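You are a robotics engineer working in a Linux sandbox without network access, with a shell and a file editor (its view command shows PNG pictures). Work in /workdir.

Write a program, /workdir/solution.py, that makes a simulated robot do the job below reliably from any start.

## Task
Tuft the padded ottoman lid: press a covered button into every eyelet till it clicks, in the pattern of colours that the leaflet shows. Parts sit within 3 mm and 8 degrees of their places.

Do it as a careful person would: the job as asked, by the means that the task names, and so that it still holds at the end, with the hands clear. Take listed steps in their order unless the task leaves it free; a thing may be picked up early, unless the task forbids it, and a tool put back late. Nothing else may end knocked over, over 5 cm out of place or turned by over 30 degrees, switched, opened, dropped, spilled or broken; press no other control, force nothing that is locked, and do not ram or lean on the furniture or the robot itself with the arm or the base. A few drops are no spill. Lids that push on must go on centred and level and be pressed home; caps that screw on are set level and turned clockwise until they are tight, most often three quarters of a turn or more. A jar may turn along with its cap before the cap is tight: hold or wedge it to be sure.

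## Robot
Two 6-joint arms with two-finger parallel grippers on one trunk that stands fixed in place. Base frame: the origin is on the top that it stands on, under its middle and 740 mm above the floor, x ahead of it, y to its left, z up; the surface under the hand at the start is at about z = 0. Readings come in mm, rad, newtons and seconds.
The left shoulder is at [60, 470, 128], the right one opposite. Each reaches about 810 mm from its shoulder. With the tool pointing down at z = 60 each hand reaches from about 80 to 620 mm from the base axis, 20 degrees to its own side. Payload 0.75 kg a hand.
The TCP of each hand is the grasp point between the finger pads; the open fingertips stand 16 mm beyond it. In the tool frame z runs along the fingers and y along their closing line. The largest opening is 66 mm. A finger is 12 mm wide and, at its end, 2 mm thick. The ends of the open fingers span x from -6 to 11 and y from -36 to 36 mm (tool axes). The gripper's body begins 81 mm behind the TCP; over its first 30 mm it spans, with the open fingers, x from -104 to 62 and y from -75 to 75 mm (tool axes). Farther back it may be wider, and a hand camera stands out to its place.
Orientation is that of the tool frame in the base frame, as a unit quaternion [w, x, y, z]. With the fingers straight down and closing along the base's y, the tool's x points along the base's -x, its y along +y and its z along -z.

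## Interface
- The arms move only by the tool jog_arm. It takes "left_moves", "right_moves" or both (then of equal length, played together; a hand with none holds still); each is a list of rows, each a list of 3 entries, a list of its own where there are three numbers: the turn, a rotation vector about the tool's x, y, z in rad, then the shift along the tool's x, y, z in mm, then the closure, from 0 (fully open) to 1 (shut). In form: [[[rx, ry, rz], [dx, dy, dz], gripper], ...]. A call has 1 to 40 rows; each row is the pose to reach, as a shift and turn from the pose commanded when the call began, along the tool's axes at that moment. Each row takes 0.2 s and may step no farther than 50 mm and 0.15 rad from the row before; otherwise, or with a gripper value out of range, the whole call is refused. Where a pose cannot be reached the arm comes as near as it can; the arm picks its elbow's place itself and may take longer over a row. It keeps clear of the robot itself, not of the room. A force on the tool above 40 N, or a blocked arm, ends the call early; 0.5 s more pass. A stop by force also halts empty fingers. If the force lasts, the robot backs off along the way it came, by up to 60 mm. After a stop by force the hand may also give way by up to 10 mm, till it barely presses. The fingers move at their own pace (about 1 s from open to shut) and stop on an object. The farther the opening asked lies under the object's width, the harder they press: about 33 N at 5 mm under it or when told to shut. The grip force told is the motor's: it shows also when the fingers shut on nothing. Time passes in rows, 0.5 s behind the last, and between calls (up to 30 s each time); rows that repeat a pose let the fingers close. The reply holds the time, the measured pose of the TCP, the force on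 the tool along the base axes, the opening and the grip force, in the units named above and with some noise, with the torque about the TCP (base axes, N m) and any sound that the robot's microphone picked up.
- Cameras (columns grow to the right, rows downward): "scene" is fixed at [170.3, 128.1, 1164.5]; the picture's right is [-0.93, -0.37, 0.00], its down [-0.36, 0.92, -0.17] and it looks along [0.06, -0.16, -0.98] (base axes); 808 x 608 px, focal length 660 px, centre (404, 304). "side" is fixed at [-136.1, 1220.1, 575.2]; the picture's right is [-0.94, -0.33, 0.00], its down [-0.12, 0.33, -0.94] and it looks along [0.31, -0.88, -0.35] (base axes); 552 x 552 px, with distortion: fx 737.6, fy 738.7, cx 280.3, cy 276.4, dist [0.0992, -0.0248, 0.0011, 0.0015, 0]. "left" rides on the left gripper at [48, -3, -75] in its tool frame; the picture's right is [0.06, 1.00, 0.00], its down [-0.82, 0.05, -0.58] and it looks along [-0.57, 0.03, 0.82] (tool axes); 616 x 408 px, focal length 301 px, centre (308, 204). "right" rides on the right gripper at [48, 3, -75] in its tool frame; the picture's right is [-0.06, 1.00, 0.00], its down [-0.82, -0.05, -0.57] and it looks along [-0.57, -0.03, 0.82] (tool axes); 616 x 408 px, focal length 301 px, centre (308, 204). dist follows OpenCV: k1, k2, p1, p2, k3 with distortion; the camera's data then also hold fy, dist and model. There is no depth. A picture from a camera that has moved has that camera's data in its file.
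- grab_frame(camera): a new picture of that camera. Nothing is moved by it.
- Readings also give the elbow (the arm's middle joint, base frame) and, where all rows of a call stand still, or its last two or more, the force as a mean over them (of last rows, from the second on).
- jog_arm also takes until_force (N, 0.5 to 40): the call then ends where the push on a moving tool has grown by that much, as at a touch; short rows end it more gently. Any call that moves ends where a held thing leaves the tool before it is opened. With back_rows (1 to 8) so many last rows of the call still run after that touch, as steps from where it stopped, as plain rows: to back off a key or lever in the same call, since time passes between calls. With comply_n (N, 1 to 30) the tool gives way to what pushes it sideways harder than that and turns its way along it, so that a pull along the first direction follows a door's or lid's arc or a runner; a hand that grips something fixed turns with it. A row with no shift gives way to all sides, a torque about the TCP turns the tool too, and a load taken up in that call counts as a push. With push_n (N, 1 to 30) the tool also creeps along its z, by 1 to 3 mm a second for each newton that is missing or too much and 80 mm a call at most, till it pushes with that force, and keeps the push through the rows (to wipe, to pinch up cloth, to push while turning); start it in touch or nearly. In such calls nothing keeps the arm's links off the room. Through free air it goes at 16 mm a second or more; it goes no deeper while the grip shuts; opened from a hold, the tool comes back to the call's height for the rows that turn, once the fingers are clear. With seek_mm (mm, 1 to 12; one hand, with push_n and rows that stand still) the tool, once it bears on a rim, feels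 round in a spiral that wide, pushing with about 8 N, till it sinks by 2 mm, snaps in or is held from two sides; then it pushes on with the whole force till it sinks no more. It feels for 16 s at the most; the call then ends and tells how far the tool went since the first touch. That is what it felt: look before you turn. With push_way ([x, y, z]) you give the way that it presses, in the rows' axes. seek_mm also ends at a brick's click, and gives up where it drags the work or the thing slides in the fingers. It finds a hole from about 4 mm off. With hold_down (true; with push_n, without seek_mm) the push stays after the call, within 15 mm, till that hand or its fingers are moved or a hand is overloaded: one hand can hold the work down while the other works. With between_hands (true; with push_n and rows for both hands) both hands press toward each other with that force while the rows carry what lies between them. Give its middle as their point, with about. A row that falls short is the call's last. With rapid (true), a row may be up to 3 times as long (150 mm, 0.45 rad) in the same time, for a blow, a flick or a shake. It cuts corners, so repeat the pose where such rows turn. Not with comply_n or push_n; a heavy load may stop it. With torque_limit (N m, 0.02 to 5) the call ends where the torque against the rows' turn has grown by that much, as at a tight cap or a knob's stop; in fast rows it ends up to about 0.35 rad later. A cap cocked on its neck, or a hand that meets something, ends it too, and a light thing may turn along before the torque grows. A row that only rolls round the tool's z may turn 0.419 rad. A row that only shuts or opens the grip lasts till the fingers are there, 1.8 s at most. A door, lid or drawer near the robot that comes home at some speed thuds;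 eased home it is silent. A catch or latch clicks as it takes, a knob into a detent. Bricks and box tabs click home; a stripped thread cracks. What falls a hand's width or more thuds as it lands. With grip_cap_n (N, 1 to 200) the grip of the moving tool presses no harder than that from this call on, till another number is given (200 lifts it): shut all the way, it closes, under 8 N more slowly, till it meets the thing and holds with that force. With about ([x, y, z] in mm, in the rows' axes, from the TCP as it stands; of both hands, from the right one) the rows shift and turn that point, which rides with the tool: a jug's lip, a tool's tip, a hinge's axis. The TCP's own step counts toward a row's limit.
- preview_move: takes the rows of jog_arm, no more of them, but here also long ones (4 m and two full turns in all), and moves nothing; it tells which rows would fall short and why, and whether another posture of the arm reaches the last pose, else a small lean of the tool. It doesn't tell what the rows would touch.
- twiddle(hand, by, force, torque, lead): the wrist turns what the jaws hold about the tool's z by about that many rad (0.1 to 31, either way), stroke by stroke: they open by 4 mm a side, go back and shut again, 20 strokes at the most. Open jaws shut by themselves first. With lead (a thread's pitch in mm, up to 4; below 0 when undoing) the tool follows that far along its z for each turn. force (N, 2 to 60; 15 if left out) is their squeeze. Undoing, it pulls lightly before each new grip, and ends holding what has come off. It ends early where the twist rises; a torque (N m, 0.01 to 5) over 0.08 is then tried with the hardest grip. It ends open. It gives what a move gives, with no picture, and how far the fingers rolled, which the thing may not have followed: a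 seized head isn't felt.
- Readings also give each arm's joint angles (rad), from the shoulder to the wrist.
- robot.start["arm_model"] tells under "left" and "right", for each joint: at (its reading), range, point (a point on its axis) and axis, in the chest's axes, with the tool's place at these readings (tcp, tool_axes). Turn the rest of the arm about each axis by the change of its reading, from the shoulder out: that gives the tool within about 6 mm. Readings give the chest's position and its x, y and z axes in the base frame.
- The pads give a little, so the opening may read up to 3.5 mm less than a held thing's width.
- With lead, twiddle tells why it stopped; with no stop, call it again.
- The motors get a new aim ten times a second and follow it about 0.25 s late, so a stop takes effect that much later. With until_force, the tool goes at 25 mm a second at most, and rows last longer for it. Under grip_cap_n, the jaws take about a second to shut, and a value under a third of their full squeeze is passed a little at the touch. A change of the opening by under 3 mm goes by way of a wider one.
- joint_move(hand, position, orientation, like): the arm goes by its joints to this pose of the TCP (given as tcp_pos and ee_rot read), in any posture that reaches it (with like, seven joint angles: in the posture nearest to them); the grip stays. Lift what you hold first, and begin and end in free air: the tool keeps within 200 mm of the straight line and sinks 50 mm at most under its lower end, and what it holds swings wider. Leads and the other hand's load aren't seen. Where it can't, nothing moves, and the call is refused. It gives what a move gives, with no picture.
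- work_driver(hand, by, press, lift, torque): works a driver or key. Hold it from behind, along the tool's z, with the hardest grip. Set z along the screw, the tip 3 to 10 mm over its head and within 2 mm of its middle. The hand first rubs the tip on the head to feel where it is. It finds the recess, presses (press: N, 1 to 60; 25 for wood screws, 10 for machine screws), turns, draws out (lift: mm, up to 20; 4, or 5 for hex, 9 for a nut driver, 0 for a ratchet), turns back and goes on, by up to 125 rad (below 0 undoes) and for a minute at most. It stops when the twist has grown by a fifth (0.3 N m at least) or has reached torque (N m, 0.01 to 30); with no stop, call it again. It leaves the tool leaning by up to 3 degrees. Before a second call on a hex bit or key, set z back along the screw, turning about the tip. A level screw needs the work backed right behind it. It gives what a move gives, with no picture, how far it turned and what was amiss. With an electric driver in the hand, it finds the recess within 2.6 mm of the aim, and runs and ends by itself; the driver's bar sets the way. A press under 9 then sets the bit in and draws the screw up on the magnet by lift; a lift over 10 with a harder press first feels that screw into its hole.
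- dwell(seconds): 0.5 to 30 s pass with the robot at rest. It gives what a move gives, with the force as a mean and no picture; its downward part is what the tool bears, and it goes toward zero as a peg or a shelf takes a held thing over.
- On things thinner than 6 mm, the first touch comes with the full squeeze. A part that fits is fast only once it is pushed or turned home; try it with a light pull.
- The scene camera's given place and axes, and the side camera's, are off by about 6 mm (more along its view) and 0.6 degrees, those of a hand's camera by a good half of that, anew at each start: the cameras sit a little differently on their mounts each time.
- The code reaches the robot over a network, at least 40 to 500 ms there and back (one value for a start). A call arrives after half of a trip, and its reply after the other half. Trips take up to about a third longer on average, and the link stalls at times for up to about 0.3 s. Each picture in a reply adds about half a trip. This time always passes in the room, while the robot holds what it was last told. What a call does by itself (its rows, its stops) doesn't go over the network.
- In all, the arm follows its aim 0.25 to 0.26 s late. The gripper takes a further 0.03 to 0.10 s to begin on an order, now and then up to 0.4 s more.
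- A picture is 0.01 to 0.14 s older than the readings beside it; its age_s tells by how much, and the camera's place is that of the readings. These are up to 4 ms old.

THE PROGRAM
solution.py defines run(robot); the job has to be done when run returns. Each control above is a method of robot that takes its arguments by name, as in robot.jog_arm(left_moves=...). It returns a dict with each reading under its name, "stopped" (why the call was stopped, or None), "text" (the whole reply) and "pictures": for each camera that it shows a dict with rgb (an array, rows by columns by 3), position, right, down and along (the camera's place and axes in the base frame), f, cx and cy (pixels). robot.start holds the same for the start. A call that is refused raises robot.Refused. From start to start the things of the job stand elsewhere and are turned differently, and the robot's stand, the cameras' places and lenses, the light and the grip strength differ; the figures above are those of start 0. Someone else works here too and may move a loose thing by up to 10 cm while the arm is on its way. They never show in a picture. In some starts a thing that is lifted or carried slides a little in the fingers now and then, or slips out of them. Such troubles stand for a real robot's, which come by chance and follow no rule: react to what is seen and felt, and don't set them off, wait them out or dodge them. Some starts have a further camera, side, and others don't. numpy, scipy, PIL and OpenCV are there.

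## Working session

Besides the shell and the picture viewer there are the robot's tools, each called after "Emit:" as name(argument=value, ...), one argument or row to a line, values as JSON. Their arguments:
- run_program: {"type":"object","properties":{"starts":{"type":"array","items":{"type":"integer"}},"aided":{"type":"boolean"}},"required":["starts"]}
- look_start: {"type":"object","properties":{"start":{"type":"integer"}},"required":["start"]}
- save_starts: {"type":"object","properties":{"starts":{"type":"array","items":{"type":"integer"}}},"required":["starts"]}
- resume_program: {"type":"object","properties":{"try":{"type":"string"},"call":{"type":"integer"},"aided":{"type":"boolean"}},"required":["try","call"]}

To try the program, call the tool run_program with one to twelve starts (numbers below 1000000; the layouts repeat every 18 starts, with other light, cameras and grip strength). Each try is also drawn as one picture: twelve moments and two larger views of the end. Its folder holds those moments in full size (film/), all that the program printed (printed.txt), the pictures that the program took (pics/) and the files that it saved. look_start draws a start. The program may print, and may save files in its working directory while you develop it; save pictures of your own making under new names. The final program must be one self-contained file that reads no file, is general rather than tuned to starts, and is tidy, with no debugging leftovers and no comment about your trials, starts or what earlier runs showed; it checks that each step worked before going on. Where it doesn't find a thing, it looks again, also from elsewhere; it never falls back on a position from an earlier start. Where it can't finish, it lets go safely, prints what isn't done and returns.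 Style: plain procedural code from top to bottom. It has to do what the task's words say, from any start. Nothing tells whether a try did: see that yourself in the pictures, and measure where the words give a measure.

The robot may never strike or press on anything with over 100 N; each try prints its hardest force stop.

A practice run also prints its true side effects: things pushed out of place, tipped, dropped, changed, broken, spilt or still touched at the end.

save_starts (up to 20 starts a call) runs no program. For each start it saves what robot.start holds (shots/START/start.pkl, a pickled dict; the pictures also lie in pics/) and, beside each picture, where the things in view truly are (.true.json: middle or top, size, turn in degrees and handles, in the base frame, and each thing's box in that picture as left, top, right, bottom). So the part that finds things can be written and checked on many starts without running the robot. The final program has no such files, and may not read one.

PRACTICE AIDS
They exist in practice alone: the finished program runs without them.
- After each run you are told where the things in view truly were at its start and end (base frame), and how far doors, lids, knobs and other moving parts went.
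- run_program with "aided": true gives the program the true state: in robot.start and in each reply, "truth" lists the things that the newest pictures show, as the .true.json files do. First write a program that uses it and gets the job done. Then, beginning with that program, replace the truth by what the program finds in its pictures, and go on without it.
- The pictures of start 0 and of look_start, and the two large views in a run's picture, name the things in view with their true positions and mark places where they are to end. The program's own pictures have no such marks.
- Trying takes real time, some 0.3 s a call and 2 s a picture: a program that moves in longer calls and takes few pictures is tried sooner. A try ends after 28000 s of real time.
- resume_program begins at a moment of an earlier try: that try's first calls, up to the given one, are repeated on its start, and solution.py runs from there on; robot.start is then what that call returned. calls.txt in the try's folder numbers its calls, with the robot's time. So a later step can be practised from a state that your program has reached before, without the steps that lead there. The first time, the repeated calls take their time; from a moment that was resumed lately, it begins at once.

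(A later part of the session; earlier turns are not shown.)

```bash
cd /workdir && cat dev/p4_leaflet.py dev/tools.py && ls runs runs/011_start1 | head -60 && cat tmp/v6.py tmp/v7.py tmp/v12.py tmp/v13.py
```

```text
# ---------------------------------------------------------------- reading the leaflet

PANEL = (-135.0, 70.0)


def colour_of(logs):
    """The name of a log colour that is given relative to the lid's cloth."""
    redness, blueness, _ = tints(logs)
    if max(redness, blueness) > 0.28:
        return "red" if redness > blueness else "blue"
    return "white" if blueness > -0.3 else None


def read_panel(job, view):
    """The colour of each eyelet in the leaflet's drawing from above; None if it is unclear."""
    up, y = np.meshgrid(PANEL[1] + np.arange(-60, 60, 0.5), PANEL[0] + np.arange(-90, 90, 0.5),
                        indexing="ij")
    pixels = project(view, placed(np.moveaxis(on_leaflet(y, up), 0, -1), job.leaflet))
    logs = np.log(cv2.remap(view.rgb, pixels.astype(np.float32), None, cv2.INTER_LINEAR) + 4)
    spot = np.tanh(length(blur(logs, 3) - blur(logs, 10)) / 0.3)
    column, row, scale, slant = grid(np.arange(140, 221, 1.5), np.arange(85, 156, 1.5),
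                                     np.arange(0.53, 0.62, 0.015), np.arange(-2, 3) * 1.5 * DEG)
    drawn = np.vstack([EYELETS, CLOTH]) @ rot_z(slant) * scale[:, None, None]
    cells = drawn[..., 1::-1] + np.c_[column, row][:, None]
    values = sample(spot, cells)
    best = np.argmax(values[:, :len(EYELETS)].mean(1) - values[:, len(EYELETS):].mean(1))
    colours = colours_at(blur(logs, 2), cells[best])
    colours = colours[:len(EYELETS)] - np.median(colours[len(EYELETS):], 0)
    names = [colour_of(colour) for colour in colours]
    if any(name is None or (name == "white" and colour[1] < 0.3) for name, colour in zip(names, colours)):
        return None
    return names


def read_pattern(job):
    """Looks at the leaflet until two views of it agree; gives the colours or None."""
    target = placed(on_leaflet(*PANEL), job.leaflet)
    square = rot_z(job.leaflet[2]) @ [np.cos(LEAFLET_LEAN), 0, -np.sin(LEAFLET_LEAN)]
    readings = []
    for arm in job.arms[::-1]:
        for distance, aside in ((230, 0), (270, 15), (200, -15), (310, -25)):
            options = viewpoints(job, arm, target, distance, 21 * DEG)
            view = view_from(job, arm, options,
                             angle(options.sight, rot_z(aside * DEG) @ square) / (5 * DEG))
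            names = view and read_panel(job, view)
            if names in readings:
                return names
            readings += [names] if names else []
    return None
import pickle, glob, json, sys, time, cv2, numpy as np
from types import SimpleNamespace
sys.path.insert(0, '/workdir/dev')
from view import sheet
np.set_printoptions(precision=2, suppress=True, linewidth=170)
def load(run):
    return pickle.load(open(glob.glob(f'/workdir/runs/{run}/log.pkl')[0], 'rb'))
def rgb_of(p): return cv2.imdecode(np.frombuffer(p['png'], np.uint8), 1)[..., ::-1].astype(np.float32)
def as_view(p):
    l, _, r = np.linalg.svd(np.array([p[k] for k in ("right", "down", "along")]).T)
    return SimpleNamespace(rgb=rgb_of(p) if 'png' in p else np.asarray(p['rgb'], np.float32), f=p['f'], middle=np.array([p['cx'], p['cy']]), place=np.array(p['position'], float), axes=l @ r)
def scenes(L): return [as_view(d['pictures']['scene']) for n, d in L if n == 'grab_frame' and 'scene' in d['pictures']]
def views(L):
    out = []
    for i, (n, d) in enumerate(L):
        if n == 'note' and d['tag'] == 'view':
            v = SimpleNamespace(**d); v.rgb = rgb_of(L[d['index']][1]['pictures'][d['arm']]); v.at = i; v.call = L[d['index']][1]['n']; out.append(v)
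    return out
def truth0(k):
    T = {}
    for f in glob.glob(f'/workdir/shots/{k % 18}/pics/*.true.json'):
        for t in json.load(open(f))['things']: T[(t['name'], tuple(t['centre']))] = t
    return list(T.values())
def u8(x): return np.clip(x, 0, 255).astype(np.uint8)
def src(*parts): return ''.join(open(f'/workdir/dev/{p}.py').read() for p in parts)
def notes(L, tag=None, caller=None):
    return [SimpleNamespace(at=i, **d) for i, (n, d) in enumerate(L) if n == 'note' and (tag is None or d['tag'] == tag) and (caller is None or d.get('caller') == caller)]
PARTS = ('p1_base', 'p2_scene', 'p3_calib', 'p4_leaflet', 'p5_button', 'p6_plan', 'p7_job')
DBG = {}
def debug(**k): DBG.update(k)
def zoom(v, p, half=60, z=3, gamma=1.0):
    M = np.array([[z, 0, z * (half - p[0])], [0, z, z * (half - p[1])]], float)
    im = cv2.warpAffine(v.rgb.astype(np.float32), M, (int(2 * half * z), int(2 * half * z)), flags=cv2.INTER_CUBIC)
    im = u8(255 * (np.maximum(im, 0) / 255) ** gamma).copy()
    def dots(P, col, r=1):
        for q in np.reshape(P, (-1, 2)): cv2.circle(im, tuple(np.round(M @ np.r_[q, 1]).astype(int).tolist()), r, col, -1)
    return im, dots
runs:
002_start0
003_start0
004_start1
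005_start0
006_start0
007_start0
007_start1
007_start2
007_start3
007_start4
007_start5
007_start6
007_start7
007_start8
008_start10
008_start11
008_start12
008_start13
008_start14
008_start15
008_start16
008_start17
008_start9
009_start0
010_start3
011_start1
011_start13

runs/011_start1:
calls.txt
film
film.png
log.pkl
pics
printed.txt
solution.py
trace.txt
import sys; sys.path.insert(0,'/workdir/dev')
from tools import *
exec(src(*PARTS))
L=load(sys.argv[1]); F=notes(L,'fit_button')
want=list(map(int,sys.argv[2:]))
ims=[];lab=[]
for f in F:
    if f.n not in want: continue
    v=f.view; c,ax=f.pose; s=v.f/length(c-v.place)
    im,dots=zoom(v,project(v,c+14*ax),int(28*s),280/int(28*s),0.8)
    for part in outlines(v,c,ax,1.5): dots(part[0],(0,255,0))
    for e in f.edges: dots(e,(255,255,0),2)
    ims.append(im); lab.append('%d %s %.2f'%(f.n,f.caller,f.share))
sheet(ims,3,'tmp/m0.png',1,lab)
# all fits against truth (aided runs)
import sys; sys.path.insert(0,'/workdir/dev')
from tools import *
exec(src(*PARTS))
L=load(sys.argv[1]); V=views(L)
for f in notes(L,'fit_button'):
    v=[v for v in V if v.at<f.at][-1]; c,ax=f.pose
    T=[t for t in L[v.index][1].get('truth',[]) if t['name']=='covered button']
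    if not T: print(f.n,f.caller,'no truth'); continue
    t=min(T,key=lambda t:length(c-t['centre']))
    print(f.n,v.arm[0],f.caller[:7],f.guess['colour'],'%.2f'%f.share,'mid',(c+6.85*ax).round(1),'t%.0f'%(angle(ax,-UP)/DEG),'true',t['centre'],t['tilt'],'err',(c+6.85*ax-t['centre']).round(1))
# insertions against truth
import sys; sys.path.insert(0,'/workdir/dev')
from tools import *
exec(src(*PARTS))
L=load(sys.argv[1]); V=views(L)
lid=[t for t in L[0][1]['truth'] if 'lid' in t['name']][0]; tl=np.array([*lid['centre'][:2],((lid['yaw']+180)%180-90)*DEG])
seat={tuple(t['centre']) for n,d in L if n!='note' for t in d.get('truth',[]) if t['name']=='covered button' and t['centre'][2]==39 and t['tilt']<3}
if len(seat)>3:
    S=np.array(list(seat)); k=length(S[:,None,:2]-placed(EYELETS,tl)[:,:2]).argmin(1)
    tl=least_squares(lambda p:(placed(EYELETS,p)[k]-S)[:,:2].ravel(),tl).x
print('true lid',tl*[1,1,1/DEG],'est',V[-1].lid*[1,1,1/DEG])
E=placed(EYELETS,tl)
for m in notes(L,'move','descend'):
    lu=[x for x in notes(L,'line_up','g') if x.at<m.at]
    v=[v for v in V if v.at<m.at][-1]
    if v.caller!='hover' or not lu or lu[-1].at<v.at: continue
    if [x for x in notes(L,'move','rise') if v.at<x.at<m.at]: continue
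    a=new_arm(v.arm); a.errors=v.errors; f=[f for f in notes(L,'fit_button') if f.at<m.at][-1]
    out=[]
    for at in (v.index,lu[-1].at-1,m.at-1):
        d=L[at][1]; t=min([t for t in d['truth'] if t['name']=='covered button'],key=lambda t:length(f.pose[0]-t['centre']))
        e=E[length(E-t['centre']).argmin()]; R=true_pose(a,m.q)[1]; ahead=unit(-R[:,0]*[1,1,0]); B=np.array([ahead,np.cross(UP,ahead),UP])
        out.append('%s t%d'%((B@(t['centre']-e-[0,0,14.85])).round(1),t['tilt']))
    hold=unit(f.pose[1]@true_pose(a,v.q)[1])
    print(m.n,v.arm[0],f.guess['colour'][0],'s%.0f'%(np.arctan2(hold[0],hold[2])/DEG),'nlu',sum(x.at>v.at for x in lu),'lu err',(B@(forward(a,lu[-1].q)[0]-forward(a,lu[-1].start)[0])).round(1),'|',*out[1:],'| end',(B@(forward(a,m.q)[0]-forward(a,m.stops[-1])[0])).round(1),'F',(B@d[v.arm+'_wrist_force']).round(0))
import sys; sys.path.insert(0,'/workdir/dev')
from tools import *
exec(src(*PARTS))
for run in sys.argv[1:]:
  L=load(run); N=notes(L,'line_up'); M=notes(L,'move','descend'); V=views(L)
  first=[];later=[];fin=[]
  for k,x in enumerate(N):
    again=k and np.allclose(N[k-1].start,x.start)
    r=(x.q-x.start)*x.sense*1000
    (later if again else first).append(r)
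    v=[v for v in V if v.at<x.at][-1]
    last=k+1==len(N) or not np.allclose(N[k+1].start,x.start)
    m=[m for m in M if m.at>x.at][:1]
    if again: print(x.n,v.caller,'prev',((N[k-1].q-x.start)*x.sense*1000).round(0),'now',r.round(0),'move',(np.abs(x.goal-x.start)*1000).round(0))
    if last and m and v.caller=='pick':
        a=new_arm(x.arm); fin.append(np.r_[(m[0].q-m[0].stops[-1])*x.sense*1000,forward(a,m[0].q)[0]-forward(a,m[0].stops[-1])[0]])
  for nm,A in (('first',first),('later',later),('pick end',fin)): print(nm,len(A),np.mean(A,0).round(1),np.std(A,0).round(1))
```

```bash
cd /workdir && cat runs/011_start1/trace.txt | cut -c1-170 | head -230
```

```text
  37  101 calibrate True [333.5 -63.1  -0.5]
  44  125 read_pattern wbbwrwrwrwbbw
  46  132 ---- work_on red [ 134. -300.   22.] score 0.81 loose 13 seated 0
  49  140 inspect True right red [ 134.2 -298.5   20.1] t0 y-17
  52  147 line_up True [-0.1  0.9  0.3]
  53  149 descend -0.8 [-0.7 -0.4]
  55  152 pick True right [ 1.  0. 12.] s23 y0.00 gap 46 cost 0.6 direct True -> 24.1
  57  156 measure_hold True [ 1.6 -0.1  9.9] s23 y0.01
  57  156 hover 4 [-1.7 -1.4  0.6]
  58  159 line_up True [ 1.4  1.5 -0.1]
  59  161 descend 0.7 [0.1 0.7]
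  64  168 line_up True [ 0.  -0.8  0.4]
  65  170    !! move descend stopped in row 9 (right hand): the force on the tool changed by as much as was asked; the commanded pose now lies on the row's line, as far a
  65  170 descend 6.4 [-0.4  0.1]
  66  172 press True
  70  180 ---- work_on red [136. 300.  22.] score 0.76 loose 12 seated 1
  73  190 inspect True left red [135.1 298.1  18.5] t0 y-12
  76  198 line_up True [-0.5  0.3 -1.1]
  77  200 descend -0.2 [-0.8  0.1]
  79  203 pick True left [ 1.  0. 12.] s23 y0.00 gap 46 cost 0.6 direct True -> 23.9
  81  206 measure_hold True [ 0.9 -0.4  8.9] s23 y-0.00
  81  206 hover 8 [-1.8  0.5 -0.1]
  82  208 line_up True [ 0.1 -1.1  1.2]
  83  211 descend 0.5 [-1.  -1.4]
  88  217 line_up True [ 0.2 -0.1 -0.2]
  89  220    !! move descend stopped in row 9 (left hand): the force on the tool changed by as much as was asked; the commanded pose now lies on the row's line, as far al
  89  220 descend 9.2 [0.6 0.1]
  90  222 press True
  94  231 ---- work_on red [382. 188.  22.] score 0.76 loose 11 seated 2
  96  240 inspect True left red [378.6 188.1  17.8] t0 y176
 100  250 line_up True [-0.2 -0.3  0.3]
 101  252 descend 0.6 [-0.1 -0.9]
 103  255 pick True left [ 1.  0. 12.] s15 y0.00 gap 46 cost 2.7 direct True -> 24.1
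 106  262 measure_hold True [ 0.3 -0.4 10.9] s15 y0.00
 106  262 find_mouth None
 111  282 measure_hold True [ 0.2 -0.4 11.1] s14 y0.01
 111  282 find_mouth None
 117  303 measure_hold True [ 2.8 -0.2 12.9] s18 y-0.05
 119  305 measure_hold True [ 2.8 -0.2 13.1] s17 y-0.04
 119  305 hover 6 [ 0.4 -0.9  0.6]
 121  309 line_up True [-0.  -0.7  2.9]
 122  312 descend -0.1 [ 0.6 -0.4]
 127  319 line_up True [-0.2  0.2 -0.9]
 128  321 descend 8.7 [-0.2 -0.5]
 129  323 press True
 132  332 ---- work_on blue [284. 380.  22.] score 0.90 loose 10 seated 3
 134  340 inspect True left blue [279.6 377.8  19.4] t0 y-178
 137  347 line_up True [ 0.2 -0.3 -0.4]
 138  349 descend 1.4 [-0.3  0.3]
 140  352 pick True left [ 1.  0. 12.] s23 y0.00 gap 46 cost 0.6 direct True -> 24.5
 142  356 measure_hold True [ 1.7 -0.4 10.8] s22 y-0.01
 142  356 find_mouth None
 147  375 measure_hold True [ 1.6 -0.8 11.6] s21 y0.17
 147  375 hover None
 147  375 plan_lay_down True
 149  383 measure_hold True [ 1.5 -0.8 11.9] s20 y0.17
 150  386 descend 0.2 [-0.6 -1.2]
 155  397 ---- work_on blue [96. 92. 22.] score 0.89 loose 10 seated 3
 157  408 inspect True right blue [94.4 93.3  1.4] t34 y-93
 160  416 line_up True [ 1.1  0.4 -0.1]
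 161  418 descend -2.8 [ 0.4 -1.6]
 163  421 pick True right [ 1.   0.  14.5] s30 y0.00 gap 46 cost 4.5 direct True -> 24.8
 165  426 measure_hold True [-0.4  0.6 10.6] s-12 y0.01
 167  430 measure_hold True [0.4 0.4 9.4] s-13 y0.05
 167  430 find_mouth None
 170  437 hover None
 170  437 plan_lay_down True
 173  449 measure_hold True [0.7 0.6 9.7] s-29 y0.02
 174  453 descend 0.1 [ 0.4 -0.9]
 179  464 ---- work_on blue [ 530. -406.   22.] score 0.88 loose 10 seated 3
 180  471    !! move follow_route stops so far: 1, the hardest at 40 N | stopped in row 18 (right hand): the force on the tool passed its limit at 40 N (the readings are 
 180  471 travel False
 181  474    !! move follow_route stops so far: 1, the hardest at 40 N
 182  474 inspect True right blue [ 530.7 -411.3    4.7] t51 y30
 183  479    !! move follow_route stops so far: 1, the hardest at 40 N
 184  482    !! move follow_route stops so far: 1, the hardest at 40 N
 186  484    !! g pick stops so far: 1, the hardest at 40 N
 186  484 line_up True [-0.4 -0.5  2.7]
 187  486    !! move descend stops so far: 1, the hardest at 40 N
 187  486 descend -0.3 [0.8 1.4]
 188  487    !! pick g stops so far: 1, the hardest at 40 N
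 189  489    !! move rise stops so far: 1, the hardest at 40 N
 189  489 pick True right [ 1.   0.  14.5] s38 y0.00 gap 46 cost 6.1 direct True -> 24.8
 190  494    !! move follow_route stops so far: 1, the hardest at 40 N
 191  497    !! move follow_route stops so far: 1, the hardest at 40 N
 192  497 measure_hold True [1.4 0.  6. ] s-12 y0.04
 192  497 hover None
 192  497 plan_lay_down True
 193  508    !! move follow_route stops so far: 1, the hardest at 40 N
 194  508 measure_hold True [1.7 0.1 6.2] s-19 y0.01
 195  512    !! move descend stops so far: 1, the hardest at 40 N
 195  512 descend 3.2 [ 3.6 -0.6]
 196  513    !! let_go lay_down stops so far: 1, the hardest at 40 N
 197  515    !! move rise stops so far: 1, the hardest at 40 N
 198  520    !! move follow_route stops so far: 1, the hardest at 40 N
 199  523    !! move follow_route stops so far: 1, the hardest at 40 N
 200  524    !! tuft do_job stops so far: 1, the hardest at 40 N
 201  524 ---- work_on blue [ 532. -404.   22.] score 0.90 loose 10 seated 3
 202  531    !! move follow_route stops so far: 1, the hardest at 40 N
 203  531 inspect True right blue [ 532.7 -408.5    2.1] t50 y34
 204  536    !! move follow_route stops so far: 1, the hardest at 40 N
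 205  540    !! move follow_route stops so far: 1, the hardest at 40 N
 207  542    !! g pick stops so far: 1, the hardest at 40 N
 207  542 line_up True [-0.4 -0.1 -0.7]
 208  544    !! move descend stops so far: 1, the hardest at 40 N
 208  544 descend 0.3 [-0.7  1.1]
 209  545    !! pick g stops so far: 1, the hardest at 40 N
 210  547    !! move rise stops so far: 1, the hardest at 40 N
 210  547 pick True right [ 1.   0.  14.5] s23 y0.00 gap 46 cost 5.2 direct True -> 23.3
 211  552    !! move follow_route stops so far: 1, the hardest at 40 N
 212  555    !! move follow_route stops so far: 1, the hardest at 40 N
 213  555 measure_hold True [3.7 0.6 9.4] s-7 y-0.02
 214  558    !! move follow_route stops so far: 1, the hardest at 40 N
 215  558 measure_hold True [ 5.6 -0.2  5.3] s-8 y0.13
 215  558 find_mouth None
 216  564    !! move follow_route stops so far: 1, the hardest at 40 N
 217  564 hover None
 217  564 plan_lay_down True
 218  573    !! move follow_route stops so far: 1, the hardest at 40 N
 219  576    !! move follow_route stops so far: 1, the hardest at 40 N
 220  576 measure_hold True [ 5.5 -0.1  5.4] s-8 y0.03
 221  579    !! move descend stops so far: 1, the hardest at 40 N
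 221  579 descend -1.1 [ 0.7 -0.2]
 222  580    !! let_go lay_down stops so far: 1, the hardest at 40 N
 223  582    !! move rise stops so far: 1, the hardest at 40 N
 224  587    !! move follow_route stops so far: 1, the hardest at 40 N
 225  590    !! move follow_route stops so far: 1, the hardest at 40 N
 226  590 ---- work_on blue [ 200. -464.   22.] score 0.86 loose 10 seated 3
 227  595    !! move follow_route stops so far: 1, the hardest at 40 N
 228  595 inspect True right blue [ 198.7 -463.1   20.1] t0 y-2
 229  600    !! move follow_route stops so far: 1, the hardest at 40 N
 230  602    !! move follow_route stops so far: 1, the hardest at 40 N
 232  604    !! g pick right hand out of reach, approached as far as the arm can: row 5 (row 5: the arm would meet the robot's body; short by 7.0 mm and 0.017 rad) | stop
 232  604 line_up False [ 5.9 -5.1  7.2]
 233  606    !! move rise stops so far: 1, the hardest at 40 N
 233  606 pick False right [ 1.  0. 12.] s23 y0.00 gap 46 cost 0.8 direct True -> 46.2
 234  611    !! move follow_route stops so far: 1, the hardest at 40 N
 235  614    !! move follow_route stops so far: 1, the hardest at 40 N
 236  615    !! tuft do_job stops so far: 1, the hardest at 40 N
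 237  615 ---- work_on blue [ 200. -464.   22.] score 0.86 loose 10 seated 3
 238  620    !! move follow_route stops so far: 1, the hardest at 40 N
 239  620 inspect True right blue [ 198.5 -462.5   17.3] t1 y-0
 240  626    !! move follow_route stops so far: 1, the hardest at 40 N
 241  629    !! move follow_route stops so far: 1, the hardest at 40 N
 243  631    !! g pick right hand out of reach, approached as far as the arm can: row 4 (row 4: the arm would meet the robot's body; short by 4.0 mm and 0.0 rad) | stops 
 243  631 line_up False [4.2 5.2 7.5]
 244  633    !! move rise stops so far: 1, the hardest at 40 N
 244  633 pick False right [ 1.  0. 12.] s23 y0.00 gap 46 cost 1.0 direct True -> 46.1
 245  638    !! move follow_route stops so far: 1, the hardest at 40 N
 246  639    !! tuft do_job stops so far: 1, the hardest at 40 N
 247  639 ---- work_on blue [ 154. -384.   22.] score 0.84 loose 10 seated 3
 248  646    !! move follow_route stops so far: 1, the hardest at 40 N
 249  646 inspect True right blue [ 153.7 -382.2   19. ] t0 y6
 250  652    !! move follow_route right hand out of reach, approached as far as the arm can: row 23 (row 23: the arm would meet the robot's body; short by 8.0 mm and 0.12
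 250  652 travel False
 250  652 pick False right [ 1.  0. 12.] s23 y0.00 gap 46 cost 2.1 direct True -> 45.8
 251  657    !! move follow_route stops so far: 1, the hardest at 40 N
 252  661    !! move follow_route stops so far: 1, the hardest at 40 N
 253  662    !! tuft do_job stops so far: 1, the hardest at 40 N
 254  662 ---- work_on blue [ 154. -384.   22.] score 0.85 loose 10 seated 3
 255  668    !! move follow_route stops so far: 1, the hardest at 40 N
 256  668 inspect True right blue [ 153.6 -382.5   17.8] t0 y-0
 257  673    !! move follow_route right hand out of reach, approached as far as the arm can: row 16 (row 16: the arm would meet the robot's body; short by 4.0 mm and 0.15
 257  673 travel False
 257  673 pick False right [ 1.  0. 12.] s30 y0.00 gap 46 cost 3.8 direct True -> 45.8
 258  678    !! move follow_route stops so far: 1, the hardest at 40 N
 259  679    !! tuft do_job stops so far: 1, the hardest at 40 N
 260  679 ---- work_on blue [ 176. -314.   22.] score 0.87 loose 10 seated 3
 261  686    !! move follow_route stops so far: 1, the hardest at 40 N
 262  686 inspect True right blue [ 173.5 -316.6    1.1] t1 y141
 263  692    !! move follow_route stops so far: 1, the hardest at 40 N
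 265  694    !! g pick stops so far: 1, the hardest at 40 N
 265  694 line_up True [-0.5  0.1  0.1]
 266  697    !! move descend stops so far: 1, the hardest at 40 N
 266  697 descend -0.2 [-0.5 -0.7]
 267  698    !! pick g stops so far: 1, the hardest at 40 N
 268  700    !! move rise stops so far: 1, the hardest at 40 N
 268  700 pick True right [ 1.   0.  14.5] s23 y0.00 gap 46 cost 4.8 direct True -> 24.7
 269  704    !! move follow_route stops so far: 1, the hardest at 40 N
 270  704 measure_hold False [ 1.   0.  14.5] s23 y0.00
 270  704 hover None
 270  704 plan_lay_down True
 271  711    !! move follow_route stops so far: 1, the hardest at 40 N
 272  711 measure_hold False [ 1.   0.  14.5] s23 y0.00
 273  715    !! move descend stops so far: 1, the hardest at 40 N
 273  715 descend -0.7 [-0.6 -0.5]
 274  716    !! let_go lay_down stops so far: 1, the hardest at 40 N
 275  718    !! move rise stops so far: 1, the hardest at 40 N
 276  723    !! move follow_route stops so far: 1, the hardest at 40 N
 277  724    !! move follow_route stops so far: 1, the hardest at 40 N
 278  724 ---- work_on blue [126. -50.  22.] score 1.00 loose 10 seated 3
 279  735    !! move follow_route stops so far: 1, the hardest at 40 N
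 280  735 inspect True left blue [125.7 -50.7  13.5] t58 y141
 281  745    !! move follow_route stops so far: 1, the hardest at 40 N
 282  751    !! move follow_route stops so far: 1, the hardest at 40 N
 284  753    !! g pick stops so far: 1, the hardest at 40 N
 284  753 line_up True [ 0.   1.3 -0.1]
 285  756    !! move descend stops so far: 1, the hardest at 40 N
 285  756 descend -0.4 [-0.7  0.2]
 286  757    !! pick g stops so far: 1, the hardest at 40 N
 287  759    !! move rise stops so far: 1, the hardest at 40 N
 287  759 pick True right [ 1.  0. 12.] s38 y0.00 gap 46 cost 2.0 direct True -> 24.4
 288  763    !! move follow_route stops so far: 1, the hardest at 40 N
 289  763 measure_hold True [ 0.5  0.1 11.3] s36 y-0.03
 289  763 hover 11 [ 0.5 -0.8  0.6]
 290  766    !! g insert stops so far: 1, the hardest at 40 N
 290  766 line_up True [ 1.1 -0.4 -0.1]
 291  768    !! move descend stops so far: 1, the hardest at 40 N
 291  768 descend 2.1 [0.9 0.4]
 292  769    !! let_go insert stops so far: 1, the hardest at 40 N
 293  771    !! move rise stops so far: 1, the hardest at 40 N
 295  773    !! press g stops so far: 1, the hardest at 40 N
 296  775    !! g press stops so far: 1, the hardest at 40 N
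 296  775 line_up True [ 0.5  0.5 -0.4]
 297  777    !! move descend stops so far: 1, the hardest at 40 N
 297  777 descend 7.8 [-0.9  3. ]
 298  779    !! move rise stops so far: 1, the hardest at 40 N
 298  779 press True
 299  786    !! move follow_route stops so far: 1, the hardest at 40 N
 300  786 ---- work_on blue [ 530. -420.   22.] score 0.98 loose 9 seated 4
 301  793    !! move follow_route stops so far: 2, the hardest at 48 N | stopped in row 18 (right hand): the force on the tool passed its limit at 48 N (the readings are 
 301  793 travel False
 302  798    !! move follow_route stops so far: 2, the hardest at 48 N
 303  798 inspect True right blue [ 530.3 -421.1    7.3] t100 y-83
 304  801    !! move follow_route stops so far: 2, the hardest at 48 N
 306  803    !! g pick stops so far: 2, the hardest at 48 N
 306  803 line_up True [-0.9 -2.   0.8]
 307  806    !! move descend stops so far: 2, the hardest at 48 N
 307  806 descend -1.8 [-1.1  0.1]
 308  807    !! pick g stops so far: 2, the hardest at 48 N
```

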